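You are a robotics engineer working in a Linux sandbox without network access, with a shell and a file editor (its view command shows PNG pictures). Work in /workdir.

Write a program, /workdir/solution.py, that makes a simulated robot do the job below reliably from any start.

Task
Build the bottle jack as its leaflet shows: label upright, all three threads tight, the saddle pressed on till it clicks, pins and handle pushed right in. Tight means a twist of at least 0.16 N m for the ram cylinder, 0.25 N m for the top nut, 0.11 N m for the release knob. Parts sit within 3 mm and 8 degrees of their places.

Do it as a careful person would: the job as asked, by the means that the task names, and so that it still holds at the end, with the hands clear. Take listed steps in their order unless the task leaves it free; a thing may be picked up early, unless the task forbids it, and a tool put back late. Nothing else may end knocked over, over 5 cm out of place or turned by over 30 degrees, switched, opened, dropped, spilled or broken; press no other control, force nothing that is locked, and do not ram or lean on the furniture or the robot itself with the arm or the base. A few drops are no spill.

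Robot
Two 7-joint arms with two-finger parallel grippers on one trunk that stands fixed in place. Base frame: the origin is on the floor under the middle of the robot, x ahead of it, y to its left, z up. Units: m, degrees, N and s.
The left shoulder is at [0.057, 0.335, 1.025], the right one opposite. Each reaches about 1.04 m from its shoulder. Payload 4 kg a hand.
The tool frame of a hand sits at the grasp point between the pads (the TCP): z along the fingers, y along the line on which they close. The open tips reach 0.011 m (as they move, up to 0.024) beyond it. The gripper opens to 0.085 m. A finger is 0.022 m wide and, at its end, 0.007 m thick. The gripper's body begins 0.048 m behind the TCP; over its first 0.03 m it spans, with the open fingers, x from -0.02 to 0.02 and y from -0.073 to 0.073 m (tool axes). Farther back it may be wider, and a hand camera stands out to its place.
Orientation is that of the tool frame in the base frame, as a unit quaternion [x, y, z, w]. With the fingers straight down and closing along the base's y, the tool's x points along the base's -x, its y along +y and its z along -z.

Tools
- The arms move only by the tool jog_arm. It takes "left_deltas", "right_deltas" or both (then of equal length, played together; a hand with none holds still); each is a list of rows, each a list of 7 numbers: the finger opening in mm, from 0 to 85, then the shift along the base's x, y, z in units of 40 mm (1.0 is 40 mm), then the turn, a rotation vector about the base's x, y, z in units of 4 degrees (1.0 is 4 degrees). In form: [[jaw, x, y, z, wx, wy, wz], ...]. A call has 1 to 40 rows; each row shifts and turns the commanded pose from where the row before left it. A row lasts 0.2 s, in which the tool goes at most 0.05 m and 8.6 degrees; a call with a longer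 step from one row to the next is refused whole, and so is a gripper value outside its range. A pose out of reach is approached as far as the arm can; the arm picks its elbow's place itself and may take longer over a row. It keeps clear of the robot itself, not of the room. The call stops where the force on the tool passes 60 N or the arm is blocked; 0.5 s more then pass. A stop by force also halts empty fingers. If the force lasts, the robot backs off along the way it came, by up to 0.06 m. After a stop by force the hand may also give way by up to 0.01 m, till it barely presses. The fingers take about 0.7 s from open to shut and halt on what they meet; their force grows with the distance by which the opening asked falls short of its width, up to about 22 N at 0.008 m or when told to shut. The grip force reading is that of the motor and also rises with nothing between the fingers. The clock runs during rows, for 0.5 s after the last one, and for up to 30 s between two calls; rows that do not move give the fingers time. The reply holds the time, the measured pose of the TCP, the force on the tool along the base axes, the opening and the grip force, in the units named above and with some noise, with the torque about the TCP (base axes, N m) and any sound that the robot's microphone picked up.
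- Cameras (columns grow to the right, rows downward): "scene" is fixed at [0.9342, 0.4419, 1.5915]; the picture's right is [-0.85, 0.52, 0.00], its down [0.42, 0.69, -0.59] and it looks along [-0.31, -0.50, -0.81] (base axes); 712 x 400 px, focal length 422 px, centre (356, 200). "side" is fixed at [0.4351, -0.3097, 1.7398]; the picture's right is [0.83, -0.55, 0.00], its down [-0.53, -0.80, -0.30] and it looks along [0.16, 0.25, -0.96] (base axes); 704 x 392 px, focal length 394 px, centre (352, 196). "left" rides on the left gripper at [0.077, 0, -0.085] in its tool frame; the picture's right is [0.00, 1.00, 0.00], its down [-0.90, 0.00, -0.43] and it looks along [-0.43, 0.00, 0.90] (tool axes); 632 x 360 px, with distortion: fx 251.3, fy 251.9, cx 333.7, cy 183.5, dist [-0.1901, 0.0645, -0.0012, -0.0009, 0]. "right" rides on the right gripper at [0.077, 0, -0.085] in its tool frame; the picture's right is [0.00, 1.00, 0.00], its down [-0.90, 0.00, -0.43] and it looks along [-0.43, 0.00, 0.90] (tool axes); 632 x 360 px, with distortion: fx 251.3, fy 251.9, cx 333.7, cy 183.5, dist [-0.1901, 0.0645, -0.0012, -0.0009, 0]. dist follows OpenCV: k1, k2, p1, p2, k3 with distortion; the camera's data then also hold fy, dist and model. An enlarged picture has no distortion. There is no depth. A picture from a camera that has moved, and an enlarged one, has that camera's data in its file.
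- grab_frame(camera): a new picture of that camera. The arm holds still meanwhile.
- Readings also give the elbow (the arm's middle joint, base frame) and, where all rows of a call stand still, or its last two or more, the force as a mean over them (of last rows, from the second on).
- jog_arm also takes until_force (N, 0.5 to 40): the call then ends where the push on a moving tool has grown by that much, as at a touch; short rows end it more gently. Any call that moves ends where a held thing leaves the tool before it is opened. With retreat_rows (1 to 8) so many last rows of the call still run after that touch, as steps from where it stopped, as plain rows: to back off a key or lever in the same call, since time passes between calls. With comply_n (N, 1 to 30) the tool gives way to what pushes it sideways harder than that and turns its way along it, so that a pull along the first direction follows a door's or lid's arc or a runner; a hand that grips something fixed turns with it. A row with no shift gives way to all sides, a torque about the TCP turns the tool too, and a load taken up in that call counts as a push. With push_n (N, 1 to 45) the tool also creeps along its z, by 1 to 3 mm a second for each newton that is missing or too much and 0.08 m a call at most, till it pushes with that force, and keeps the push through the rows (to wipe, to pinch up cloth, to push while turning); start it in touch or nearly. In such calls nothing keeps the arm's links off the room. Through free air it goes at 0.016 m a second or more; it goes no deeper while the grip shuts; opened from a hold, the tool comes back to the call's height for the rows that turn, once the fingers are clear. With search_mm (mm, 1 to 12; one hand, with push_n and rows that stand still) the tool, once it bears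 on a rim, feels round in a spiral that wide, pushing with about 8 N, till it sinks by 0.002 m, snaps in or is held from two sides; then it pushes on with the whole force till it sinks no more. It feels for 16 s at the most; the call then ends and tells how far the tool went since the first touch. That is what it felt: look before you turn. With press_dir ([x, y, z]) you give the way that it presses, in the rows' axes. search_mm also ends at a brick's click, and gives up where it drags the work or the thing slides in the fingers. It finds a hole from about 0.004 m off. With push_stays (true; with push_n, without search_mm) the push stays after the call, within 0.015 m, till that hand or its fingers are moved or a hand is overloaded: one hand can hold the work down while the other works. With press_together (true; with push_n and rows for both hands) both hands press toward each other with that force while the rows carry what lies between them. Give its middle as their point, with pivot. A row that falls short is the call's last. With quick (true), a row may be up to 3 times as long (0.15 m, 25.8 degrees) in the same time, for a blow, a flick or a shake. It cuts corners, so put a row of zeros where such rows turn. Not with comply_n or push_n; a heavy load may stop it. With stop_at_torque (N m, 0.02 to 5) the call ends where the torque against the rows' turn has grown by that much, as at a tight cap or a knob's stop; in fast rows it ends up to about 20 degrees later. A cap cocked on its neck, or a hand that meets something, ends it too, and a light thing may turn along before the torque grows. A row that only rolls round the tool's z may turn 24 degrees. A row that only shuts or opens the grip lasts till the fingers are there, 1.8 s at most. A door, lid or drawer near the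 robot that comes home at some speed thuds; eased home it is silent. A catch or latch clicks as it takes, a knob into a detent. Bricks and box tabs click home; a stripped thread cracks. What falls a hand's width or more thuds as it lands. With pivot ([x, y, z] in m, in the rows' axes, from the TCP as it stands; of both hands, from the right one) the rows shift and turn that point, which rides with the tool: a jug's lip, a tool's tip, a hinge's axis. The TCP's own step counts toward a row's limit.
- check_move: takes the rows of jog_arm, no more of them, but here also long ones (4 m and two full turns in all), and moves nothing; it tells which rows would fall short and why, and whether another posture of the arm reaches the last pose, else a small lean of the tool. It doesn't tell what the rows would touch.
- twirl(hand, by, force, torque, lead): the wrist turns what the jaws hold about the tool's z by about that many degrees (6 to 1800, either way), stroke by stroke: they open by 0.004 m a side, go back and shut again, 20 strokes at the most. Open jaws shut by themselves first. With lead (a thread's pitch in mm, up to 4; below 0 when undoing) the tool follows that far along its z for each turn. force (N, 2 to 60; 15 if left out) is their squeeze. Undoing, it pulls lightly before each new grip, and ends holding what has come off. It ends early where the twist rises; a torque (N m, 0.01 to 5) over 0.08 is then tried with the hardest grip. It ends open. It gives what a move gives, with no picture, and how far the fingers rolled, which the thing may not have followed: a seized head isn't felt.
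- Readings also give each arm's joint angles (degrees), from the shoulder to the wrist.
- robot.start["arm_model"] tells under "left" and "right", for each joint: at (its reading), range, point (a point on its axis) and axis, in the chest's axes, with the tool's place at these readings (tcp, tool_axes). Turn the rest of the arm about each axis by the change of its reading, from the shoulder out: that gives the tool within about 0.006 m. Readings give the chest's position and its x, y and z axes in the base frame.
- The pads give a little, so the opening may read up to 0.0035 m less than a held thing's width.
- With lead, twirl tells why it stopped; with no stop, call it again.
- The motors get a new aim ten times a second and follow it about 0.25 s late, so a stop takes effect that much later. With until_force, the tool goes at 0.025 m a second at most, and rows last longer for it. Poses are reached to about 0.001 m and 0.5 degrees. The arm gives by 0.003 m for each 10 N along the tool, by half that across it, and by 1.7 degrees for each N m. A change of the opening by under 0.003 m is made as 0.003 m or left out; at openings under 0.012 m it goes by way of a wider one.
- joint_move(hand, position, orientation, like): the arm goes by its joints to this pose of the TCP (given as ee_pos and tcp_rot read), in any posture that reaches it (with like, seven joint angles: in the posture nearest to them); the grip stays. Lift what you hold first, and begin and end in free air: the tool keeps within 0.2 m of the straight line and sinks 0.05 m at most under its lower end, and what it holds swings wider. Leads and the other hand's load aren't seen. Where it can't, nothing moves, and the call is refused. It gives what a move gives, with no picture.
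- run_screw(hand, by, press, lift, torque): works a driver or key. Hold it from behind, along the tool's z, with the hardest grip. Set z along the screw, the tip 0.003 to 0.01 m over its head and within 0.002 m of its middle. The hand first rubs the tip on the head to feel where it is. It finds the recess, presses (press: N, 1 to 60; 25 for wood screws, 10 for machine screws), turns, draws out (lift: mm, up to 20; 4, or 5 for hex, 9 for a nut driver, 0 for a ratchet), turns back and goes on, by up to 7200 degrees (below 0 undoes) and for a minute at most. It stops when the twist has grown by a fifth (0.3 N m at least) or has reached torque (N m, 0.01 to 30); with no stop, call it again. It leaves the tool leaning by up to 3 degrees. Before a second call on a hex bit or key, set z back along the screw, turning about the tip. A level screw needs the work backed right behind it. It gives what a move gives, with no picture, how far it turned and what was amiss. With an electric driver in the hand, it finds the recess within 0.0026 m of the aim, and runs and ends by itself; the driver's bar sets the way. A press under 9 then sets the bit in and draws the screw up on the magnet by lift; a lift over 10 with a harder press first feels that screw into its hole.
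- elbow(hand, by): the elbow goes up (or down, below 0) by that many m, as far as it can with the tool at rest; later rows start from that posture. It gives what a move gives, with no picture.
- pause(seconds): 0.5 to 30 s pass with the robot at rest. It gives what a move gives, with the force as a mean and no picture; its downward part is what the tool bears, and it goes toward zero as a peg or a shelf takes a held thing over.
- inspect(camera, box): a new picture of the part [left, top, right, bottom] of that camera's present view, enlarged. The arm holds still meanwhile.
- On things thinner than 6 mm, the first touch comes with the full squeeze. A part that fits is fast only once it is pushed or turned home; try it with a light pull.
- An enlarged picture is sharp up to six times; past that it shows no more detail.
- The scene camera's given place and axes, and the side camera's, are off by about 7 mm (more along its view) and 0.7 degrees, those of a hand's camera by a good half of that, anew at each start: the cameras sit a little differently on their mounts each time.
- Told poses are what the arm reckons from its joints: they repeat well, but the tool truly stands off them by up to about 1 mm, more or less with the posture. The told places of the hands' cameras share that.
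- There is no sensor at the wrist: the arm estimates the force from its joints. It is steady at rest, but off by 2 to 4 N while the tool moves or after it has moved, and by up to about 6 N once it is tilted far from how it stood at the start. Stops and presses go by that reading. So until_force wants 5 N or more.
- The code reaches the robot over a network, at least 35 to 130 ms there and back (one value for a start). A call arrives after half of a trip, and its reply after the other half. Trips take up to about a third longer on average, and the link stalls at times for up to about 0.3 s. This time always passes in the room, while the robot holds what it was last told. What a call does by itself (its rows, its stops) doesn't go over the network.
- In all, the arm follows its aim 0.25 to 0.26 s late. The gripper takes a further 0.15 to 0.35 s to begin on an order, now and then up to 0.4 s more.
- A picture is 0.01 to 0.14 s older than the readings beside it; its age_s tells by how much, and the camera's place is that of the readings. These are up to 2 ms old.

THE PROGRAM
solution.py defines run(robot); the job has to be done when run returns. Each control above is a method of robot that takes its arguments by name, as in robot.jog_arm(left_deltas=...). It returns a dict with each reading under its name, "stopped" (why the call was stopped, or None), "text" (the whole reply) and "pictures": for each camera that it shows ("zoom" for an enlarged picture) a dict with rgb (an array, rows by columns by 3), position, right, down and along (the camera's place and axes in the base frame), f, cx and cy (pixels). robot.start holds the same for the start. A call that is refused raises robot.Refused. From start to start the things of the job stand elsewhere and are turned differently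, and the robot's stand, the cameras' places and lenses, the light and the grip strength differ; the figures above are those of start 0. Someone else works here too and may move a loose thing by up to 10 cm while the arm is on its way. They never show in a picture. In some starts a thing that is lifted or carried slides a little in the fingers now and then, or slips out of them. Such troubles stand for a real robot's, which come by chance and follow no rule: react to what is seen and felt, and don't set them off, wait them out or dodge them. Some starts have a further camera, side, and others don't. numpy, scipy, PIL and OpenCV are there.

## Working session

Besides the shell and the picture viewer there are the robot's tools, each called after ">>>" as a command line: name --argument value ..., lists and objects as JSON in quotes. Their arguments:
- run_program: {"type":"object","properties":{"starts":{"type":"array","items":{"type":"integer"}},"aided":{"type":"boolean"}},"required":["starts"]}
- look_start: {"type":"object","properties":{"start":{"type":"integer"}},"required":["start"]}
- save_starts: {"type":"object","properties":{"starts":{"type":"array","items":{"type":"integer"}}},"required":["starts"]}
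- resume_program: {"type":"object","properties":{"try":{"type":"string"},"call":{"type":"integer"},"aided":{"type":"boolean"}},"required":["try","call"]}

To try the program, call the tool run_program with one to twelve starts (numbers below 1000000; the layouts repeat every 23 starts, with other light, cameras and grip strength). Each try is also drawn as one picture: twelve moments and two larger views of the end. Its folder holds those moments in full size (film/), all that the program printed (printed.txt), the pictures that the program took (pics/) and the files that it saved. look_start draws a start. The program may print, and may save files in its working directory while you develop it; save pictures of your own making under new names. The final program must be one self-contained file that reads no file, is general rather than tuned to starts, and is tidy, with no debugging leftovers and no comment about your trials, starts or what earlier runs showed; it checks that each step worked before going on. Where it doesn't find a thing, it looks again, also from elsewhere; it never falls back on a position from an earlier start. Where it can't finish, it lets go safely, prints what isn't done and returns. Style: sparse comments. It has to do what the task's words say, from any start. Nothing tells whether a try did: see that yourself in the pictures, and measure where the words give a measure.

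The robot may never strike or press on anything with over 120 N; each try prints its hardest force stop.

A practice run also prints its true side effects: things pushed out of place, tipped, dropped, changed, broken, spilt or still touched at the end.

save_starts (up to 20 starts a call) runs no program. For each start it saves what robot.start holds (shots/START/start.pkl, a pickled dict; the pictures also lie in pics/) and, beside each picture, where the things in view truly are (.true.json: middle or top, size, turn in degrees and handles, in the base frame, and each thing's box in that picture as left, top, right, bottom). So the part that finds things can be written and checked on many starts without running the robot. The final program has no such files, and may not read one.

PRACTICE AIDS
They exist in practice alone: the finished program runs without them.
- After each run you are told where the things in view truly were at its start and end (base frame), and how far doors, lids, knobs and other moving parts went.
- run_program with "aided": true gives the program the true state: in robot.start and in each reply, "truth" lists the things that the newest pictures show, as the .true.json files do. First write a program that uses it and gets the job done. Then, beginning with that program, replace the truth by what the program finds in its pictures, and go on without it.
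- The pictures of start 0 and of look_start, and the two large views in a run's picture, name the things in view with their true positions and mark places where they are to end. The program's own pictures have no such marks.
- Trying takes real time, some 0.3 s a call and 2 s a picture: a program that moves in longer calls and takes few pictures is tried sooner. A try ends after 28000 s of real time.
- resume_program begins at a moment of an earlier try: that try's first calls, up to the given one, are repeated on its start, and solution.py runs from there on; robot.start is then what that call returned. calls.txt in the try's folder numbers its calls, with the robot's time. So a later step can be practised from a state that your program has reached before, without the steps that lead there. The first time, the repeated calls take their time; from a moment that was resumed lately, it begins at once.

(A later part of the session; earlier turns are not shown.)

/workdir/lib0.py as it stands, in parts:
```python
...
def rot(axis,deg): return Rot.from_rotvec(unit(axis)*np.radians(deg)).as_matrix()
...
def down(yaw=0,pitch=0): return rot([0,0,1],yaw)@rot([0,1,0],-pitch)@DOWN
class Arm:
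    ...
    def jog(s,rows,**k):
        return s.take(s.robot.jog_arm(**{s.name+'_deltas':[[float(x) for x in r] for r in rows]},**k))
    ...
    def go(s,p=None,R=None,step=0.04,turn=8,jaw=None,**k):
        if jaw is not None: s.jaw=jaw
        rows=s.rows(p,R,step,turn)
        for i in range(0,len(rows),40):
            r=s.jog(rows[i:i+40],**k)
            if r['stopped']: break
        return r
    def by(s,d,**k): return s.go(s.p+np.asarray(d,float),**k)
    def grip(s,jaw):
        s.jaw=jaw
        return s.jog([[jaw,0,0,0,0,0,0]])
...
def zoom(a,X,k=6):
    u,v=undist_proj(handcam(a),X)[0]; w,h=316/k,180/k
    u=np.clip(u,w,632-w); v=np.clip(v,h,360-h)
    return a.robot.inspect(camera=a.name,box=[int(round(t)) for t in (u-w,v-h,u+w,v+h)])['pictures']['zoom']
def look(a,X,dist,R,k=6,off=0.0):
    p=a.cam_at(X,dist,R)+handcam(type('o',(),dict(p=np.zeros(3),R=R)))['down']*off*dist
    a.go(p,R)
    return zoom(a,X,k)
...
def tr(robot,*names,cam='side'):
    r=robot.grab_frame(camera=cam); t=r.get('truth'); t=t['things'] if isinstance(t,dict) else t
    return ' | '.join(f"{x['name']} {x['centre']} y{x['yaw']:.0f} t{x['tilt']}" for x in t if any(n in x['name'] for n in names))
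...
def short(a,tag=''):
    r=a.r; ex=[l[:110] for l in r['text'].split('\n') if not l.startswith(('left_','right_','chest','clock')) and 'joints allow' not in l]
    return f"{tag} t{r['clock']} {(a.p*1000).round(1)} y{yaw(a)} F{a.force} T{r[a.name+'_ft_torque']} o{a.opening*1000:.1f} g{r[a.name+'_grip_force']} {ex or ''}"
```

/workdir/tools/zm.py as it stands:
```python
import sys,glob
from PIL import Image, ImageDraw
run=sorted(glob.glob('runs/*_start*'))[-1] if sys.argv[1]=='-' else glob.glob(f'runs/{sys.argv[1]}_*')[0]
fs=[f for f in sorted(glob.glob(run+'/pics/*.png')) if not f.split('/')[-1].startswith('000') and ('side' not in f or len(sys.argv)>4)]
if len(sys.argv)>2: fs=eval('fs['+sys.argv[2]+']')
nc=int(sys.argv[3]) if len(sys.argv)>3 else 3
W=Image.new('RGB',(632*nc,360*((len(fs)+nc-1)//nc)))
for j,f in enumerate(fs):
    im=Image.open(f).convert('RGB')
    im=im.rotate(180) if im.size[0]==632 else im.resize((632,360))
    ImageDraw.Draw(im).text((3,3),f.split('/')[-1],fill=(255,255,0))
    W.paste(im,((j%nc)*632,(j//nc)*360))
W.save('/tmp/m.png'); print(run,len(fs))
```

>>> resume_program --try "runs/009_start14" --call 62 --aided true

```text
start 14: the program ran to its end; ended at 285 s after 62 calls; force stops 0; side effects: none; picture: runs/012_start14/film.png
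truly, at the start (base frame, m): tank o-ring middle [0.53, 0.159, 0.769], turned -90.0 degrees; oil tank middle [0.697, 0.04, 0.79], turned -44.0 degrees; jack ram middle [0.63, 0.255, 0.82], turned -90.0 degrees; wiper ring middle [0.542, 0.254, 0.769], turned -90.0 degrees; pump plunger middle [0.575, -0.228, 0.786], turned -92.0 degrees; pump lever middle [0.395, 0.041, 0.753], turned 146.0 degrees; clevis pin middle [0.453, -0.227, 0.775], turned -92.0 degrees; clevis pin middle [0.451, -0.285, 0.775], turned -92.0 degrees; jack handle middle [0.532, -0.357, 0.778], turned -2.0 degrees; ram cylinder middle [0.706, -0.113, 0.756], turned -48.0 degrees; top nut middle [0.47, -0.123, 0.753], turned -128.0 degrees; jack saddle middle [0.635, -0.23, 0.758], turned -92.0 degrees; release knob middle [0.62, -0.142, 0.753], turned 12.0 degrees; jack parts board middle [0.622, 0.203, 0.755], turned -90.0 degrees; jack parts board middle [0.534, -0.292, 0.759], turned -92.0 degrees; jack base middle [0.589, -0.04, 0.788], turned -90.0 degrees
truly, at the end (base frame, m): tank o-ring middle [0.53, 0.148, 0.768], turned -90.0 degrees; oil tank middle [0.697, 0.04, 0.79], turned -44.0 degrees; jack ram middle [0.63, 0.255, 0.82], turned -90.0 degrees; wiper ring middle [0.542, 0.253, 0.769], turned -90.0 degrees; pump plunger middle [0.575, -0.228, 0.786], turned -92.0 degrees; pump lever middle [0.395, 0.041, 0.753], turned 146.0 degrees; clevis pin middle [0.453, -0.227, 0.775], turned -92.0 degrees; clevis pin middle [0.451, -0.285, 0.775], turned -92.0 degrees; jack handle middle [0.532, -0.357, 0.778], turned -2.0 degrees; ram cylinder middle [0.706, -0.113, 0.756], turned -48.0 degrees; top nut middle [0.47, -0.123, 0.753], turned -128.0 degrees; jack saddle middle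 [0.635, -0.23, 0.758], turned -92.0 degrees; release knob middle [0.554, -0.049, 0.771], turned 70.0 degrees; jack parts board middle [0.622, 0.203, 0.755], turned -90.0 degrees; jack base middle [0.588, -0.039, 0.788], turned -90.0 degrees; jack parts board middle [0.534, -0.292, 0.759], turned -92.0 degrees
look t219.4 [508.1 158.6 854. ] y0.1 F[0.4 1.4 0.3] T[-0.28, 0.31, -0.25] o85.1 g0.0 
look t224.7 [520.8 255.3 853.3] y-0.2 F[-0.5  1.5  0.7] T[-0.39, 0.0, 0.04] o85.1 g0.1 
down t232.8 [529.4 159.3 789.8] y-0.1 F[-0.8  1.9 -0.2] T[-0.4, -0.06, -0.06] o66.4 g0.2 
grip t238.4 [530.1 158.9 791.6] y-0.1 F[0.8 0.5 3.8] T[-0.25, 0.04, -0.17] o50.4 g0.7 
up2 t239.7 [529.1 159.2 791.6] y-0.1 F[-0.3  1.4  0.7] T[-0.26, -0.03, -0.16] o50.4 g0.1  tank o-ring [0.53, 0.158, 0.769] y-90 t0
up10 t241.4 [529.1 158.9 799.6] y-0.1 F[-0.2  0.5  0. ] T[-0.12, 0.02, -0.27] o50.4 g0.0  tank o-ring [0.53, 0.158, 0.769] y-90 t0
down t247.0 [529.7 158.2 788.9] y-0.1 F[-0.1  0.9  2.1] T[-0.3, 0.22, 0.08] o66.4 g0.2 
grip t248.4 [529.9 158.2 791.5] y-0.1 F[-1.5  1.7  4.9] T[-0.31, 0.11, -0.14] o50.7 g1.3 
up2 t249.7 [530.1 158.  791.6] y-0.1 F[-0.9  1.2  2.5] T[-0.3, 0.1, -0.14] o50.4 g0.5  tank o-ring [0.531, 0.158, 0.769] y-90 t0
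up10 t251.4 [529.2 158.2 798.8] y-0.1 F[0.2 1.1 0.9] T[-0.29, 0.29, -0.26] o50.4 g0.1  tank o-ring [0.53, 0.158, 0.769] y-90 t0
down t257.2 [529.8 158.3 787.5] y-0.1 F[ 0.2 -0.4  1.5] T[-0.04, 0.16, 0.15] o66.4 g0.0 
grip t258.6 [530.  158.2 788.5] y-0.2 F[-0.3  0.   4.9] T[-0.07, 0.18, 0.14] o55.7 g18.8 
up2 t259.6 [530.2 159.3 789.9] y-0.1 F[-0.3  1.7  2.4] T[-0.27, 0.07, 0.09] o49.3 g0.0 ['stopped in row 3 (left hand): the held thing left the tool; the commanded pose is now the measured one'] tank o-ring [0.531, 0.155, 0.77] y-90 t7
up10 t261.3 [530.7 159.6 798.1] y-0.1 F[0.3 2.5 0.5] T[-0.49, 0.15, -0.01] o49.3 g0.1  tank o-ring [0.531, 0.154, 0.77] y-90 t7
down t267.1 [530.  159.1 786.6] y-0.1 F[0.  1.9 0. ] T[-0.39, -0.02, 0.04] o66.1 g0.1 
grip t268.9 [530.2 158.7 787.9] y-0.1 F[-0.4  1.7  3.7] T[-0.3, -0.13, 0.0] o50.1 g0.8 
up2 t270.1 [529.9 158.9 788.7] y-0.1 F[0.3 2.3 0.6] T[-0.47, -0.01, -0.05] o50.1 g0.0  tank o-ring [0.53, 0.151, 0.769] y-90 t10
up10 t271.9 [530.7 159.2 797.3] y-0.1 F[-0.7  1.1  0.1] T[-0.45, -0.13, -0.11] o50.1 g0.0  tank o-ring [0.53, 0.151, 0.769] y-90 t10
down t277.5 [530.1 158.9 785.4] y-0.1 F[1.8 0.4 1.1] T[-0.15, 0.2, -0.02] o65.5 g0.1 
grip t278.7 [530.8 158.6 787.8] y-0.1 F[-0.9  1.4  3.9] T[-0.21, -0.11, -0.13] o50.1 g0.9 
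up2 t279.9 [530.1 159.  787.9] y-0.1 F[ 0.5  1.2 -0.1] T[-0.26, 0.1, -0.13] o50.1 g0.1  tank o-ring [0.53, 0.149, 0.769] y-90 t19
up10 t281.7 [530.2 158.5 796. ] y-0.1 F[-1.   2.  -0.3] T[-0.43, -0.06, -0.23] o50.1 g0.1  tank o-ring [0.53, 0.149, 0.769] y-90 t19
```

```bash
cd /workdir; head -14 runs/012_start14/printed.txt;  python3 tools/zm.py -
```

```text
look t219.4 [508.1 158.6 854. ] y0.1 F[0.4 1.4 0.3] T[-0.28, 0.31, -0.25] o85.1 g0.0 
look t224.7 [520.8 255.3 853.3] y-0.2 F[-0.5  1.5  0.7] T[-0.39, 0.0, 0.04] o85.1 g0.1 
down t232.8 [529.4 159.3 789.8] y-0.1 F[-0.8  1.9 -0.2] T[-0.4, -0.06, -0.06] o66.4 g0.2 
grip t238.4 [530.1 158.9 791.6] y-0.1 F[0.8 0.5 3.8] T[-0.25, 0.04, -0.17] o50.4 g0.7 
up2 t239.7 [529.1 159.2 791.6] y-0.1 F[-0.3  1.4  0.7] T[-0.26, -0.03, -0.16] o50.4 g0.1  tank o-ring [0.53, 0.158, 0.769] y-90 t0
up10 t241.4 [529.1 158.9 799.6] y-0.1 F[-0.2  0.5  0. ] T[-0.12, 0.02, -0.27] o50.4 g0.0  tank o-ring [0.53, 0.158, 0.769] y-90 t0
down t247.0 [529.7 158.2 788.9] y-0.1 F[-0.1  0.9  2.1] T[-0.3, 0.22, 0.08] o66.4 g0.2 
grip t248.4 [529.9 158.2 791.5] y-0.1 F[-1.5  1.7  4.9] T[-0.31, 0.11, -0.14] o50.7 g1.3 
up2 t249.7 [530.1 158.  791.6] y-0.1 F[-0.9  1.2  2.5] T[-0.3, 0.1, -0.14] o50.4 g0.5  tank o-ring [0.531, 0.158, 0.769] y-90 t0
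up10 t251.4 [529.2 158.2 798.8] y-0.1 F[0.2 1.1 0.9] T[-0.29, 0.29, -0.26] o50.4 g0.1  tank o-ring [0.53, 0.158, 0.769] y-90 t0
down t257.2 [529.8 158.3 787.5] y-0.1 F[ 0.2 -0.4  1.5] T[-0.04, 0.16, 0.15] o66.4 g0.0 
grip t258.6 [530.  158.2 788.5] y-0.2 F[-0.3  0.   4.9] T[-0.07, 0.18, 0.14] o55.7 g18.8 
up2 t259.6 [530.2 159.3 789.9] y-0.1 F[-0.3  1.7  2.4] T[-0.27, 0.07, 0.09] o49.3 g0.0 ['stopped in row 3 (left hand): the held thing left the tool; the commanded pose is now the measured one'] tank o-ring [0.531, 0.155, 0.77] y-90 t7
up10 t261.3 [530.7 159.6 798.1] y-0.1 F[0.3 2.5 0.5] T[-0.49, 0.15, -0.01] o49.3 g0.1  tank o-ring [0.531, 0.154, 0.77] y-90 t7
runs/012_start14 7
```

View /tmp/m.png

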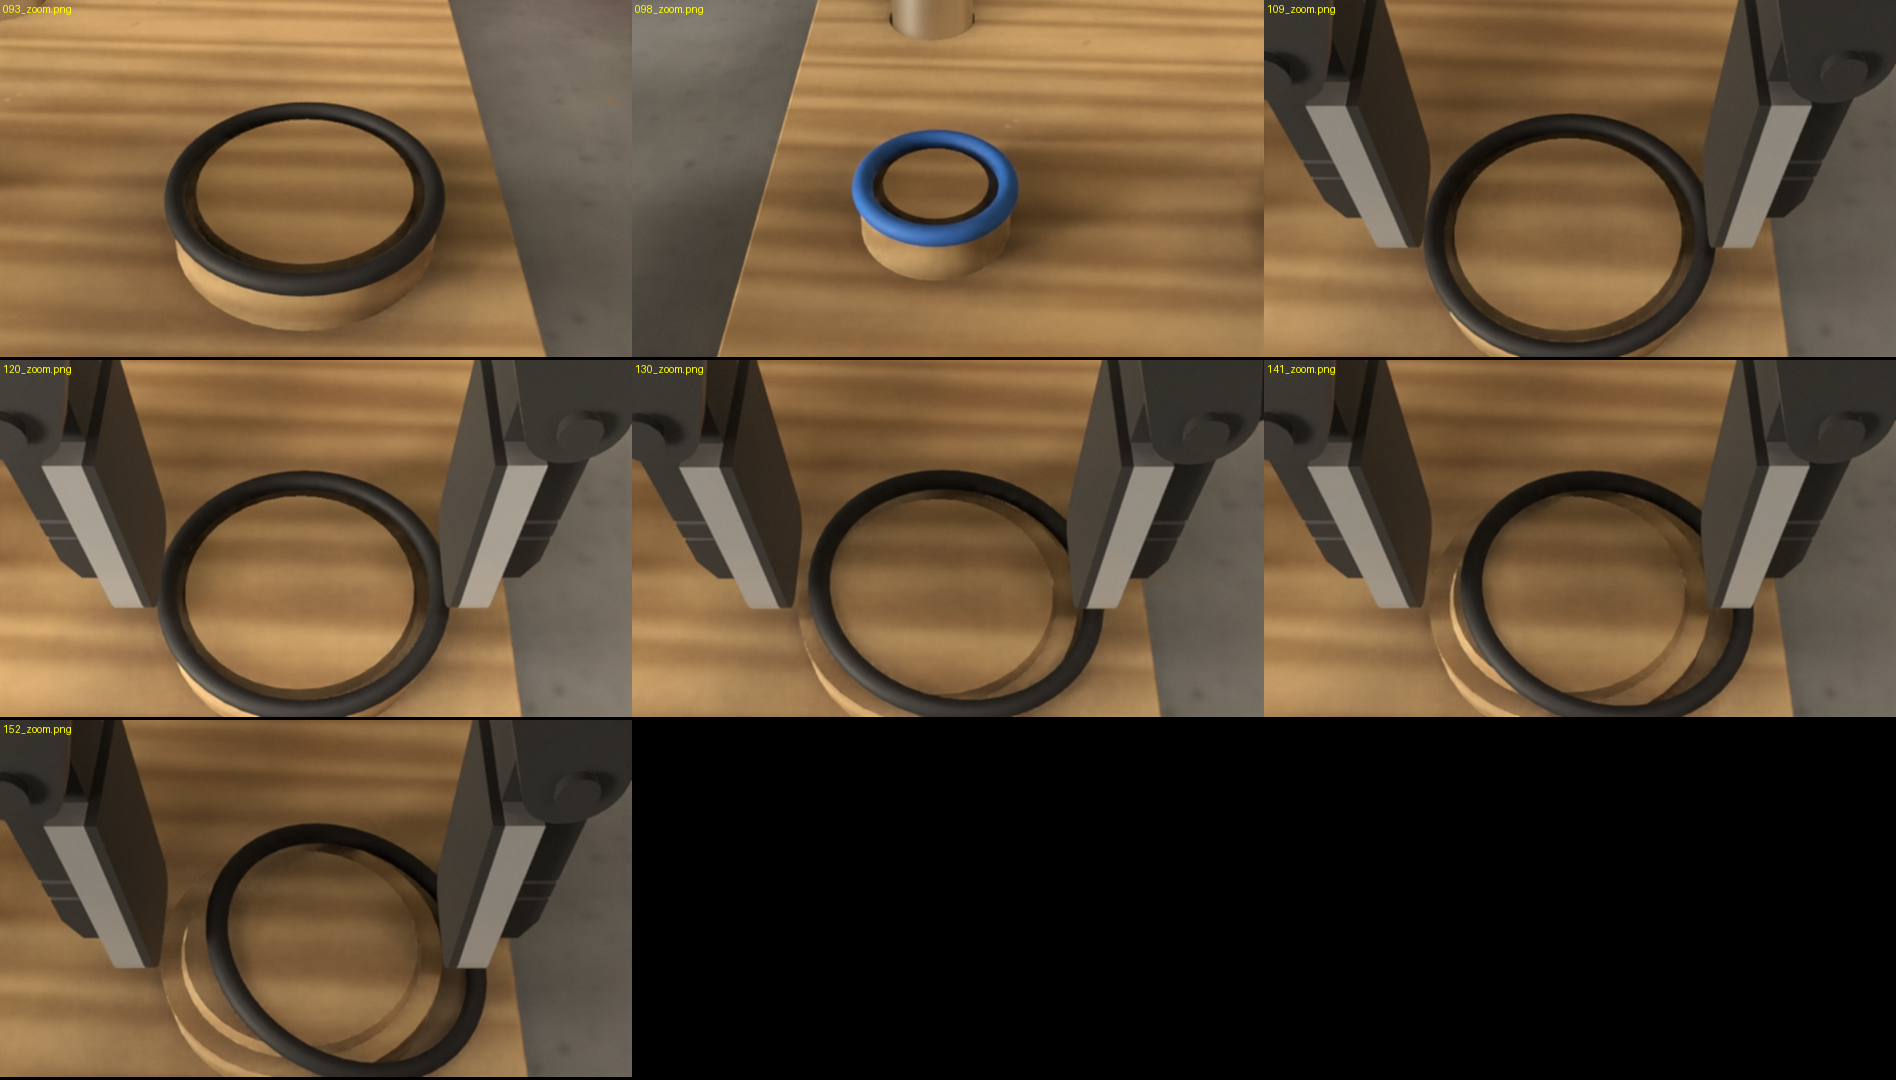

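```bash
cd /workdir; cat > /tmp/e.py <<'EOF'
def run(robot):
    A=Arm(robot,'right'); L=Arm(robot,'left')
    A.by([0,0,0.15]); A.go([0.45,-0.3,1.0],down(0))
    O=np.array([0.598,-0.0055,0.74])
    c=np.array([0.530,0.159,0.769])
    L.go([c[0],c[1],0.95],down(90),jaw=68)
    L.go([c[0],c[1],0.80])
    L.go([c[0],c[1],0.783],step=0.005); print(short(L,'down'),tr(robot,'o-ring'))
    L.grip(50); print(short(L,'grip'),tr(robot,'o-ring'))
    L.by([0,0,0.06],step=0.01); print(short(L,'up'),tr(robot,'o-ring')); zoom(L,L.p-[0,0,.015],3)
    L.by([0,0,0.06]); L.go([O[0],O[1],0.9]); L.go([O[0],O[1],0.80]); print(short(L,'over'),tr(robot,'o-ring')); zoom(L,O+[0,0,.035],3)
    L.go([O[0],O[1],0.785],step=0.003,until_force=6); print(short(L,'low'),tr(robot,'o-ring')); zoom(L,O+[0,0,.035],3)
    L.by([0,0,0.001]); L.grip(64); print(short(L,'open'),tr(robot,'o-ring')); zoom(L,O+[0,0,.035],3)
    L.by([0,0,0.06]); print(tr(robot,'o-ring','base')); zoom(L,O+[0,0,.025],4)
    L.by([0,0,0.12]); L.go([0.45,0.3,1.0],down(0))
    print(tr(robot,'cyl'))
    for R in (down(0,0),down(-90,30)):
        look(A,[0.706,-0.113,0.756],0.25,R,3,0.12)
EOF
cat lib0.py /tmp/e.py > solution.py
```

```text
(no output)
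```

>>> resume_program --try "runs/009_start14" --call 62 --aided true

```text
start 14: the program ran to its end; ended at 245 s after 33 calls; force stops 0; side effects: none; picture: runs/013_start14/film.png
truly, at the start (base frame, m): tank o-ring middle [0.53, 0.159, 0.769], turned -90.0 degrees; oil tank middle [0.697, 0.04, 0.79], turned -44.0 degrees; jack ram middle [0.63, 0.255, 0.82], turned -90.0 degrees; wiper ring middle [0.542, 0.254, 0.769], turned -90.0 degrees; pump plunger middle [0.575, -0.228, 0.786], turned -92.0 degrees; pump lever middle [0.395, 0.041, 0.753], turned 146.0 degrees; clevis pin middle [0.453, -0.227, 0.775], turned -92.0 degrees; clevis pin middle [0.451, -0.285, 0.775], turned -92.0 degrees; jack handle middle [0.532, -0.357, 0.778], turned -2.0 degrees; ram cylinder middle [0.706, -0.113, 0.756], turned -48.0 degrees; top nut middle [0.47, -0.123, 0.753], turned -128.0 degrees; jack saddle middle [0.635, -0.23, 0.758], turned -92.0 degrees; release knob middle [0.62, -0.142, 0.753], turned 12.0 degrees; jack parts board middle [0.622, 0.203, 0.755], turned -90.0 degrees; jack parts board middle [0.534, -0.292, 0.759], turned -92.0 degrees; jack base middle [0.589, -0.04, 0.788], turned -90.0 degrees
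truly, at the end (base frame, m): tank o-ring middle [0.531, 0.158, 0.769], turned -91.0 degrees; oil tank middle [0.697, 0.04, 0.79], turned -44.0 degrees; jack ram middle [0.631, 0.255, 0.82], turned -90.0 degrees; wiper ring middle [0.543, 0.254, 0.769], turned -90.0 degrees; pump plunger middle [0.575, -0.228, 0.786], turned -92.0 degrees; pump lever middle [0.395, 0.041, 0.753], turned 146.0 degrees; clevis pin middle [0.453, -0.227, 0.775], turned -92.0 degrees; clevis pin middle [0.451, -0.285, 0.775], turned -92.0 degrees; jack handle middle [0.532, -0.357, 0.778], turned -2.0 degrees; ram cylinder middle [0.706, -0.113, 0.756], turned -48.0 degrees; top nut middle [0.47, -0.123, 0.753], turned -128.0 degrees; jack saddle middle [0.635, -0.23, 0.758], turned -92.0 degrees; release knob middle [0.554, -0.049, 0.771], turned 70.0 degrees; jack base middle [0.588, -0.039, 0.788], turned -90.0 degrees; bottle jack leaflet middle [0.897, -0.107, 0.873], turned -88.0 degrees; o-ring carton middle [0.459, 0.426, 0.75], turned -4.0 degrees
down t220.2 [530.5 157.8 783.5] y90.0 F[-0.4  1.3  0.3] T[-0.35, 0.09, 0.01] o68.3 g0.1  tank o-ring [0.53, 0.159, 0.769] y-90 t0
grip t222.4 [530.6 158.  783.8] y90.0 F[-0.4  1.2  0.2] T[-0.34, 0.08, 0.02] o56.3 g20.4  tank o-ring [0.53, 0.159, 0.769] y-90 t0
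up t223.6 [530.5 158.7 805.2] y90.2 F[1.5 1.5 0.6] T[-0.39, 0.26, -0.29] o59.9 g0.5 ['stopped in row 3 (left hand): the held thing left the tool; the commanded pose is now the measured one'] tank o-ring [0.531, 0.158, 0.769] y-91 t0
over t228.5 [597.6  -5.6 799.5] y90.0 F[0.6 0.6 1.1] T[-0.26, 0.14, -0.03] o50.4 g0.1  tank o-ring [0.531, 0.158, 0.769] y-91 t0
low t230.5 [599.   -5.7 792.3] y90.0 F[0.  1.5 1. ] T[-0.48, -0.09, 0.01] o50.4 g0.1 ['stopped in row 5 (left hand): the force on the tool changed by as much as was asked; the commanded pose now li'] tank o-ring [0.531, 0.158, 0.769] y-91 t0
open t233.6 [597.3  -6.2 792. ] y90.0 F[ 0.5  2.2 -0.1] T[-0.47, 0.14, -0.11] o64.4 g0.0  tank o-ring [0.531, 0.158, 0.769] y-91 t0
tank o-ring [0.531, 0.158, 0.769] y-91 t0 | jack base [0.588, -0.039, 0.788] y-90 t0
ram cylinder [0.706, -0.113, 0.756] y-48 t90
```

```bash
cd /workdir; python3 tools/zm.py -; tail -3 runs/013*/calls.txt
```

```text
runs/013_start14 7
93 242.7 s inspect
94 245.3 s jog_arm
95 245.4 s inspect
```

View /tmp/m.png

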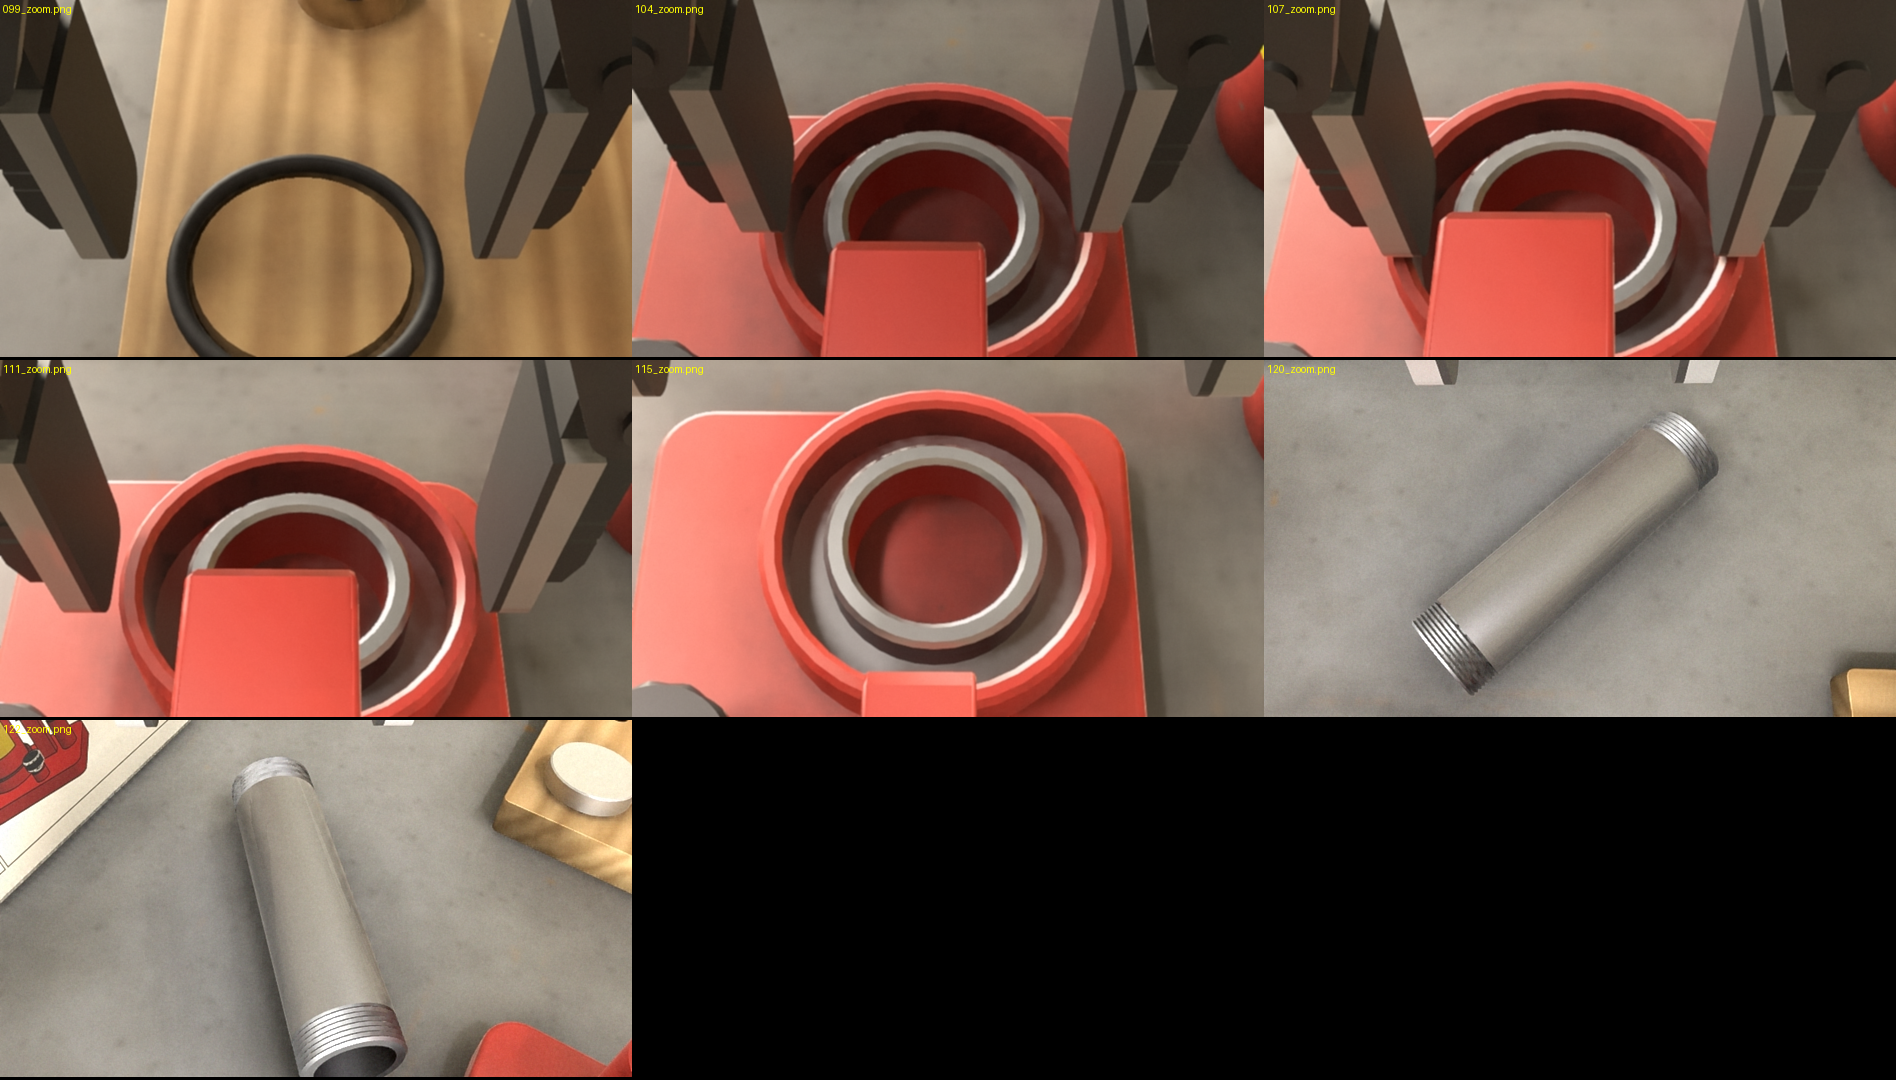

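```bash
cd /workdir; sed -n 62,72p runs/013*/calls.txt; cat > /tmp/e.py <<'EOF'
def run(robot):
    A=Arm(robot,'right'); L=Arm(robot,'left')
    c=np.array([0.530,0.159,0.769])
    for k in range(3):
        L.go([c[0],c[1],0.783],step=0.005,jaw=68)
        L.grip(50); print(short(L,'grip'),tr(robot,'o-ring'))
        for i in range(7):
            L.jog([[50,0,0,0.002*(1+i//2)/0.04,0,0,0],[50,0,0,0,0,0,0],[50,0,0,0,0,0,0]]); print(short(L,'up'),tr(robot,'o-ring'))
        zoom(L,L.p-[0,0,.015],3)
        if L.opening>0.053: break
        L.grip(68)
EOF
cat lib0.py /tmp/e.py > solution.py
```

```text
62 210.4 s twirl
63 212.0 s jog_arm
64 214.2 s jog_arm
65 217.4 s jog_arm
66 218.8 s jog_arm
67 220.2 s jog_arm
68 220.4 s grab_frame
69 222.4 s jog_arm
70 222.6 s grab_frame
71 223.6 s jog_arm
72 223.7 s grab_frame
```

>>> resume_program --try "runs/013_start14" --call 67 --aided true

```text
start 14: the program ran to its end; ended at 266 s after 57 calls; force stops 0; side effects: none; picture: runs/014_start14/film.png
truly, at the start (base frame, m): tank o-ring middle [0.53, 0.159, 0.769], turned -90.0 degrees; oil tank middle [0.697, 0.04, 0.79], turned -44.0 degrees; jack ram middle [0.63, 0.255, 0.82], turned -90.0 degrees; wiper ring middle [0.542, 0.254, 0.769], turned -90.0 degrees; pump plunger middle [0.575, -0.228, 0.786], turned -92.0 degrees; pump lever middle [0.395, 0.041, 0.753], turned 146.0 degrees; clevis pin middle [0.453, -0.227, 0.775], turned -92.0 degrees; clevis pin middle [0.451, -0.285, 0.775], turned -92.0 degrees; jack handle middle [0.532, -0.357, 0.778], turned -2.0 degrees; ram cylinder middle [0.706, -0.113, 0.756], turned -48.0 degrees; top nut middle [0.47, -0.123, 0.753], turned -128.0 degrees; jack saddle middle [0.635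, -0.23, 0.758], turned -92.0 degrees; release knob middle [0.62, -0.142, 0.753], turned 12.0 degrees; jack parts board middle [0.622, 0.203, 0.755], turned -90.0 degrees; jack parts board middle [0.534, -0.292, 0.759], turned -92.0 degrees; jack base middle [0.589, -0.04, 0.788], turned -90.0 degrees
truly, at the end (base frame, m): tank o-ring middle [0.53, 0.159, 0.769], turned -90.0 degrees; oil tank middle [0.697, 0.04, 0.79], turned -44.0 degrees; jack ram middle [0.63, 0.255, 0.82], turned -90.0 degrees; wiper ring middle [0.542, 0.254, 0.769], turned -90.0 degrees; pump plunger middle [0.575, -0.228, 0.786], turned -92.0 degrees; pump lever middle [0.395, 0.041, 0.753], turned 146.0 degrees; clevis pin middle [0.453, -0.227, 0.775], turned -92.0 degrees; clevis pin middle [0.451, -0.285, 0.775], turned -92.0 degrees; jack handle middle [0.532, -0.357, 0.778], turned -2.0 degrees; ram cylinder middle [0.706, -0.113, 0.756], turned -48.0 degrees; top nut middle [0.47, -0.123, 0.753], turned -128.0 degrees; jack saddle middle [0.635, -0.23, 0.758], turned -92.0 degrees; release knob middle [0.554, -0.049, 0.771], turned 70.0 degrees; jack parts board middle [0.622, 0.203, 0.755], turned -90.0 degrees; jack base middle [0.588, -0.039, 0.788], turned -90.0 degrees; jack parts board middle [0.534, -0.292, 0.759], turned -92.0 degrees
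[-0.9  1.7 -0.2] T[-0.47, -0.19, -0.27] o48.7 g0.0  tank o-ring [0.53, 0.157, 0.769] y-88 t0
up t233.0 [531.2 158.3 816.2] y90.0 F[-0.5  1.9 -1.6] T[-0.42, -0.12, -0.26] o48.7 g0.0  tank o-ring [0.53, 0.157, 0.769] y-88 t0
grip t238.4 [529.6 159.1 783.6] y90.0 F[0.  1.7 0.4] T[-0.35, 0.02, 0.03] o56.3 g20.4  tank o-ring [0.529, 0.157, 0.769] y-89 t0
up t240.3 [529.5 159.1 785.4] y90.0 F[ 0.4  1.8 -0.7] T[-0.35, 0.11, -0.11] o56.0 g21.5  tank o-ring [0.529, 0.157, 0.769] y-88 t0
up t241.5 [529.3 159.  788.1] y90.0 F[-0.2  0.8  2.6] T[-0.35, 0.15, -0.14] o48.7 g0.7 ['stopped in row 3 (left hand): the held thing left the tool; the commanded pose is now the measured one'] tank o-ring [0.529, 0.158, 0.771] y-88 t0
up t242.8 [529.5 159.1 792.8] y90.0 F[-0.3  1.8 -0.6] T[-0.49, -0.01, -0.09] o48.4 g0.0  tank o-ring [0.529, 0.159, 0.769] y-88 t0
up t244.2 [529.7 159.1 795.8] y90.0 F[-0.1  1.3 -1.4] T[-0.37, 0.0, -0.1] o48.4 g0.1  tank o-ring [0.529, 0.159, 0.769] y-88 t0
up t245.5 [529.4 159.1 802.3] y90.0 F[ 1.1  0.6 -1.2] T[-0.21, 0.12, -0.2] o48.4 g0.0  tank o-ring [0.529, 0.159, 0.769] y-88 t0
up t246.9 [529.6 158.7 808. ] y90.0 F[-0.1  2.2  0.7] T[-0.56, 0.04, -0.2] o48.4 g0.1  tank o-ring [0.529, 0.159, 0.769] y-88 t0
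up t248.3 [529.1 158.8 816.1] y90.0 F[-0.5  2.  -2.1] T[-0.47, 0.03, -0.25] o48.4 g0.1  tank o-ring [0.529, 0.159, 0.769] y-88 t0
grip t254.1 [529.7 158.8 783.7] y90.0 F[-0.9  1.3  1.2] T[-0.28, -0.02, 0.09] o56.3 g20.2  tank o-ring [0.53, 0.159, 0.769] y-88 t0
up t256.3 [529.9 159.  784.9] y90.0 F[-0.7  1.6  0.2] T[-0.3, -0.01, 0.03] o56.3 g22.0  tank o-ring [0.53, 0.159, 0.769] y-88 t0
up t257.3 [530.2 159.1 787.9] y90.0 F[-0.1  1.1  2.2] T[-0.4, 0.22, -0.03] o48.7 g0.9 ['stopped in row 3 (left hand): the held thing left the tool; the commanded pose is now the measured one'] tank o-ring [0.53, 0.159, 0.772] y-89 t3
up t258.7 [529.9 159.2 792.5] y90.0 F[0.7 1.1 0.1] T[-0.34, 0.22, -0.07] o48.7 g0.1  tank o-ring [0.53, 0.159, 0.769] y-90 t0
up t260.0 [530.3 159.  795.9] y90.0 F[ 0.1  0.8 -1. ] T[-0.31, 0.07, 0.0] o48.7 g0.1  tank o-ring [0.53, 0.159, 0.769] y-90 t0
up t261.4 [530.  159.2 801.7] y90.0 F[ 0.2  0.9 -0.8] T[-0.3, 0.07, -0.11] o48.7 g0.0  tank o-ring [0.53, 0.159, 0.769] y-90 t0
up t262.8 [529.7 159.1 807.9] y90.0 F[ 1.2  0.7 -1.7] T[-0.22, 0.26, -0.12] o48.7 g0.0  tank o-ring [0.53, 0.159, 0.769] y-90 t0
up t264.1 [530.2 158.9 816.5] y90.0 F[-0.1  2.4 -1. ] T[-0.51, 0.08, -0.23] o48.7 g0.1  tank o-ring [0.53, 0.159, 0.769] y-90 t0
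```

```bash
cd /workdir; head -16 runs/014*/printed.txt
```

```text
grip t223.2 [529.8 159.2 782.8] y90.0 F[0.  1.4 0. ] T[-0.38, 0.1, 0.05] o56.3 g20.6  tank o-ring [0.53, 0.159, 0.769] y-90 t0
up t225.1 [530.2 159.1 787. ] y90.0 F[-2.   3.1  9.7] T[-0.42, 0.25, -0.13] o50.7 g9.7  tank o-ring [0.53, 0.158, 0.771] y-91 t1
up t226.2 [530.5 158.8 788. ] y90.0 F[1.4 1.6 0.8] T[-0.26, 0.25, -0.15] o50.4 g1.9 ['stopped in row 1 (left hand): the held thing left the tool; the commanded pose is now the measured one'] tank o-ring [0.53, 0.157, 0.771] y-88 t4
up t227.6 [530.8 158.6 792. ] y90.0 F[-1.7  0.5  1.3] T[-0.16, -0.23, -0.25] o48.7 g0.1  tank o-ring [0.53, 0.157, 0.769] y-88 t0
up t228.9 [530.6 158.6 796.4] y90.0 F[0.1 0.9 0.5] T[-0.21, 0.02, -0.25] o48.7 g0.0  tank o-ring [0.53, 0.157, 0.769] y-88 t0
up t230.3 [530.8 158.6 801.9] y90.0 F[-0.4  1.4  0.4] T[-0.44, -0.12, -0.2] o48.7 g0.0  tank o-ring [0.53, 0.157, 0.769] y-88 t0
up t231.6 [530.8 158.7 808. ] y90.0 F[-0.9  1.7 -0.2] T[-0.47, -0.19, -0.27] o48.7 g0.0  tank o-ring [0.53, 0.157, 0.769] y-88 t0
up t233.0 [531.2 158.3 816.2] y90.0 F[-0.5  1.9 -1.6] T[-0.42, -0.12, -0.26] o48.7 g0.0  tank o-ring [0.53, 0.157, 0.769] y-88 t0
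grip t238.4 [529.6 159.1 783.6] y90.0 F[0.  1.7 0.4] T[-0.35, 0.02, 0.03] o56.3 g20.4  tank o-ring [0.529, 0.157, 0.769] y-89 t0
up t240.3 [529.5 159.1 785.4] y90.0 F[ 0.4  1.8 -0.7] T[-0.35, 0.11, -0.11] o56.0 g21.5  tank o-ring [0.529, 0.157, 0.769] y-88 t0
up t241.5 [529.3 159.  788.1] y90.0 F[-0.2  0.8  2.6] T[-0.35, 0.15, -0.14] o48.7 g0.7 ['stopped in row 3 (left hand): the held thing left the tool; the commanded pose is now the measured one'] tank o-ring [0.529, 0.158, 0.771] y-88 t0
up t242.8 [529.5 159.1 792.8] y90.0 F[-0.3  1.8 -0.6] T[-0.49, -0.01, -0.09] o48.4 g0.0  tank o-ring [0.529, 0.159, 0.769] y-88 t0
up t244.2 [529.7 159.1 795.8] y90.0 F[-0.1  1.3 -1.4] T[-0.37, 0.0, -0.1] o48.4 g0.1  tank o-ring [0.529, 0.159, 0.769] y-88 t0
up t245.5 [529.4 159.1 802.3] y90.0 F[ 1.1  0.6 -1.2] T[-0.21, 0.12, -0.2] o48.4 g0.0  tank o-ring [0.529, 0.159, 0.769] y-88 t0
up t246.9 [529.6 158.7 808. ] y90.0 F[-0.1  2.2  0.7] T[-0.56, 0.04, -0.2] o48.4 g0.1  tank o-ring [0.529, 0.159, 0.769] y-88 t0
up t248.3 [529.1 158.8 816.1] y90.0 F[-0.5  2.  -2.1] T[-0.47, 0.03, -0.25] o48.4 g0.1  tank o-ring [0.529, 0.159, 0.769] y-88 t0
```

```bash
cd /workdir; cat > /tmp/e.py <<'EOF'
def run(robot):
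    A=Arm(robot,'right'); L=Arm(robot,'left')
    c=np.array([0.530,0.159,0.769])
    R=rot([0,0,1],90)@down(0,40)
    R=down(20,0); R=rot([0,0,1],20)@down(0,35)
    L.go([c[0],c[1],0.780],step=0.005,jaw=68)
    for j in (59,56,53,50,30):
        L.grip(j); print(short(L,j),tr(robot,'o-ring')); 
    zoom(L,L.p-[0,0,.015],3)
    for i in range(11):
        L.jog([[30,0,0,0.001/0.04,0,0,0],[30,0,0,0,0,0,0],[30,0,0,0,0,0,0]]); print(short(L,'up'),tr(robot,'o-ring','ram'))
        zoom(L,L.p-[0,0,.015],3)
EOF
cat lib0.py /tmp/e.py > solution.py
```

```text
(no output)
```

>>> resume_program --try "runs/013_start14" --call 67 --aided true

```text
start 14: the program ran to its end; ended at 248 s after 45 calls; force stops 0; side effects: none; picture: runs/015_start14/film.png
truly, at the start (base frame, m): tank o-ring middle [0.53, 0.159, 0.769], turned -90.0 degrees; oil tank middle [0.697, 0.04, 0.79], turned -44.0 degrees; jack ram middle [0.63, 0.255, 0.82], turned -90.0 degrees; wiper ring middle [0.542, 0.254, 0.769], turned -90.0 degrees; pump plunger middle [0.575, -0.228, 0.786], turned -92.0 degrees; pump lever middle [0.395, 0.041, 0.753], turned 146.0 degrees; clevis pin middle [0.453, -0.227, 0.775], turned -92.0 degrees; clevis pin middle [0.451, -0.285, 0.775], turned -92.0 degrees; jack handle middle [0.532, -0.357, 0.778], turned -2.0 degrees; ram cylinder middle [0.706, -0.113, 0.756], turned -48.0 degrees; top nut middle [0.47, -0.123, 0.753], turned -128.0 degrees; jack saddle middle [0.635, -0.23, 0.758], turned -92.0 degrees; release knob middle [0.62, -0.142, 0.753], turned 12.0 degrees; jack parts board middle [0.622, 0.203, 0.755], turned -90.0 degrees; jack parts board middle [0.534, -0.292, 0.759], turned -92.0 degrees; jack base middle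 [0.589, -0.04, 0.788], turned -90.0 degrees
truly, at the end (base frame, m): tank o-ring middle [0.542, 0.158, 0.768], turned -92.0 degrees; oil tank middle [0.697, 0.04, 0.79], turned -44.0 degrees; jack ram middle [0.63, 0.255, 0.82], turned -90.0 degrees; wiper ring middle [0.542, 0.253, 0.769], turned -90.0 degrees; pump plunger middle [0.575, -0.228, 0.786], turned -92.0 degrees; pump lever middle [0.395, 0.041, 0.753], turned 146.0 degrees; clevis pin middle [0.453, -0.227, 0.775], turned -92.0 degrees; clevis pin middle [0.451, -0.285, 0.775], turned -92.0 degrees; jack handle middle [0.532, -0.357, 0.778], turned -2.0 degrees; ram cylinder middle [0.706, -0.113, 0.756], turned -48.0 degrees; top nut middle [0.47, -0.123, 0.753], turned -128.0 degrees; jack saddle middle [0.635, -0.23, 0.758], turned -92.0 degrees; release knob middle [0.554, -0.049, 0.771], turned 70.0 degrees; jack parts board middle [0.621, 0.203, 0.755], turned -90.0 degrees; jack base middle [0.588, -0.039, 0.788], turned -90.0 degrees; jack parts board middle [0.534, -0.292, 0.759], turned -92.0 degrees
, 0.07] o56.0 g34.2  tank o-ring [0.53, 0.158, 0.769] y-90 t0 | jack ram [0.63, 0.255, 0.82] y-90 t0 | ram cylinder [0.706, -0.113, 0.756] y-48 t90
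up t232.2 [529.9 159.1 781.9] y90.1 F[0.  2.  0.5] T[-0.35, 0.1, -0.07] o56.0 g35.0  tank o-ring [0.53, 0.158, 0.769] y-90 t0 | jack ram [0.63, 0.255, 0.82] y-90 t0 | ram cylinder [0.706, -0.113, 0.756] y-48 t90
up t234.2 [529.7 159.3 782.9] y90.1 F[1.4 1.1 0.6] T[-0.22, 0.33, -0.11] o56.0 g34.7  tank o-ring [0.53, 0.159, 0.769] y-90 t0 | jack ram [0.63, 0.255, 0.82] y-90 t0 | ram cylinder [0.706, -0.113, 0.756] y-48 t90
up t236.2 [529.5 159.3 784.1] y90.1 F[-0.5  1.3 -0.2] T[-0.3, 0.07, -0.15] o54.9 g33.9  tank o-ring [0.529, 0.158, 0.769] y-90 t0 | jack ram [0.63, 0.255, 0.82] y-90 t0 | ram cylinder [0.706, -0.113, 0.756] y-48 t90
up t238.4 [529.4 159.3 784.5] y90.2 F[ 0.1  2.1 -0.6] T[-0.44, 0.18, -0.11] o56.3 g34.7  tank o-ring [0.529, 0.158, 0.769] y-90 t0 | jack ram [0.63, 0.255, 0.82] y-90 t0 | ram cylinder [0.706, -0.113, 0.756] y-48 t90
up t240.2 [530.5 159.3 793.1] y90.2 F[1.6 0.9 2.5] T[-0.17, 0.03, -0.17] o30.5 g3.7 ['stopped in row 3 (left hand): the held thing left the tool; the commanded pose is now the measured one'] tank o-ring [0.531, 0.159, 0.773] y-92 t3 | jack ram [0.63, 0.255, 0.82] y-90 t0 | ram cylinder [0.706, -0.113, 0.756] y-48 t90
up t241.9 [529.5 158.5 793.3] y90.2 F[-1.3  1.9  3.5] T[-0.5, -0.11, 0.04] o29.1 g0.1 ['stopped in row 3 (left hand): the held thing left the tool; the commanded pose is now the measured one'] tank o-ring [0.54, 0.158, 0.768] y-92 t19 | jack ram [0.63, 0.255, 0.82] y-90 t0 | ram cylinder [0.706, -0.113, 0.756] y-48 t90
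up t243.4 [529.7 158.6 794.3] y90.2 F[0.7 2.7 0. ] T[-0.64, 0.11, 0.0] o29.1 g0.1  tank o-ring [0.542, 0.158, 0.768] y-92 t18 | jack ram [0.63, 0.255, 0.82] y-90 t0 | ram cylinder [0.706, -0.113, 0.756] y-48 t90
up t244.9 [529.4 158.6 795.3] y90.2 F[1.7 1.3 0.8] T[-0.36, 0.28, -0.04] o29.1 g0.1  tank o-ring [0.542, 0.158, 0.768] y-92 t18 | jack ram [0.63, 0.255, 0.82] y-90 t0 | ram cylinder [0.706, -0.113, 0.756] y-48 t90
up t246.4 [529.4 158.7 796.3] y90.2 F[1.2 0.7 0.5] T[-0.31, 0.25, -0.07] o29.1 g0.0  tank o-ring [0.542, 0.158, 0.768] y-92 t18 | jack ram [0.63, 0.255, 0.82] y-90 t0 | ram cylinder [0.706, -0.113, 0.756] y-48 t90
up t247.9 [529.4 158.5 797.3] y90.2 F[0.5 1.8 1.8] T[-0.48, 0.11, -0.09] o29.1 g0.1  tank o-ring [0.542, 0.158, 0.768] y-92 t18 | jack ram [0.63, 0.255, 0.82] y-90 t0 | ram cylinder [0.706, -0.113, 0.756] y-48 t90
```

```bash
cd /workdir; cut -c1-250 runs/015*/printed.txt; python3 tools/zm.py -
```

```text
59 t222.3 [529.3 159.6 780.2] y90.0 F[-0.1  0.8  0. ] T[-0.25, 0.07, 0.06] o59.1 g0.0  tank o-ring [0.53, 0.159, 0.769] y-90 t0
56 t223.8 [529.3 159.6 780.2] y90.0 F[0.  0.8 0. ] T[-0.26, 0.09, 0.06] o56.3 g0.0  tank o-ring [0.529, 0.159, 0.769] y-90 t0
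53 t225.3 [529.3 159.5 780.3] y90.0 F[0.  0.9 0. ] T[-0.26, 0.08, 0.06] o56.0 g8.0  tank o-ring [0.529, 0.159, 0.769] y-90 t0
50 t227.1 [529.4 159.5 780.4] y90.0 F[0.3 0.7 0.1] T[-0.25, 0.08, 0.05] o56.0 g19.4  tank o-ring [0.529, 0.159, 0.769] y-90 t0
30 t228.8 [529.7 159.3 780.4] y90.0 F[0.4 0.6 3.2] T[-0.25, 0.17, 0.06] o56.0 g34.1  tank o-ring [0.53, 0.158, 0.769] y-90 t0
up t230.3 [529.6 159.2 780.5] y90.0 F[0.2 1.  0.6] T[-0.27, 0.12, 0.07] o56.0 g34.2  tank o-ring [0.53, 0.158, 0.769] y-90 t0 | jack ram [0.63, 0.255, 0.82] y-90 t0 | ram cylinder [0.706, -0.113, 0.756] y-48 t90
up t232.2 [529.9 159.1 781.9] y90.1 F[0.  2.  0.5] T[-0.35, 0.1, -0.07] o56.0 g35.0  tank o-ring [0.53, 0.158, 0.769] y-90 t0 | jack ram [0.63, 0.255, 0.82] y-90 t0 | ram cylinder [0.706, -0.113, 0.756] y-48 t90
up t234.2 [529.7 159.3 782.9] y90.1 F[1.4 1.1 0.6] T[-0.22, 0.33, -0.11] o56.0 g34.7  tank o-ring [0.53, 0.159, 0.769] y-90 t0 | jack ram [0.63, 0.255, 0.82] y-90 t0 | ram cylinder [0.706, -0.113, 0.756] y-48 t90
up t236.2 [529.5 159.3 784.1] y90.1 F[-0.5  1.3 -0.2] T[-0.3, 0.07, -0.15] o54.9 g33.9  tank o-ring [0.529, 0.158, 0.769] y-90 t0 | jack ram [0.63, 0.255, 0.82] y-90 t0 | ram cylinder [0.706, -0.113, 0.756] y-48 t90
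up t238.4 [529.4 159.3 784.5] y90.2 F[ 0.1  2.1 -0.6] T[-0.44, 0.18, -0.11] o56.3 g34.7  tank o-ring [0.529, 0.158, 0.769] y-90 t0 | jack ram [0.63, 0.255, 0.82] y-90 t0 | ram cylinder [0.706, -0.113, 0.756] y-48 t90
up t240.2 [530.5 159.3 793.1] y90.2 F[1.6 0.9 2.5] T[-0.17, 0.03, -0.17] o30.5 g3.7 ['stopped in row 3 (left hand): the held thing left the tool; the commanded pose is now the measured one'] tank o-ring [0.531, 0.159, 0.773] y-92 t3 | jack ram [0.63,
up t241.9 [529.5 158.5 793.3] y90.2 F[-1.3  1.9  3.5] T[-0.5, -0.11, 0.04] o29.1 g0.1 ['stopped in row 3 (left hand): the held thing left the tool; the commanded pose is now the measured one'] tank o-ring [0.54, 0.158, 0.768] y-92 t19 | jack ram [0.6
up t243.4 [529.7 158.6 794.3] y90.2 F[0.7 2.7 0. ] T[-0.64, 0.11, 0.0] o29.1 g0.1  tank o-ring [0.542, 0.158, 0.768] y-92 t18 | jack ram [0.63, 0.255, 0.82] y-90 t0 | ram cylinder [0.706, -0.113, 0.756] y-48 t90
up t244.9 [529.4 158.6 795.3] y90.2 F[1.7 1.3 0.8] T[-0.36, 0.28, -0.04] o29.1 g0.1  tank o-ring [0.542, 0.158, 0.768] y-92 t18 | jack ram [0.63, 0.255, 0.82] y-90 t0 | ram cylinder [0.706, -0.113, 0.756] y-48 t90
up t246.4 [529.4 158.7 796.3] y90.2 F[1.2 0.7 0.5] T[-0.31, 0.25, -0.07] o29.1 g0.0  tank o-ring [0.542, 0.158, 0.768] y-92 t18 | jack ram [0.63, 0.255, 0.82] y-90 t0 | ram cylinder [0.706, -0.113, 0.756] y-48 t90
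up t247.9 [529.4 158.5 797.3] y90.2 F[0.5 1.8 1.8] T[-0.48, 0.11, -0.09] o29.1 g0.1  tank o-ring [0.542, 0.158, 0.768] y-92 t18 | jack ram [0.63, 0.255, 0.82] y-90 t0 | ram cylinder [0.706, -0.113, 0.756] y-48 t90
runs/015_start14 12
```

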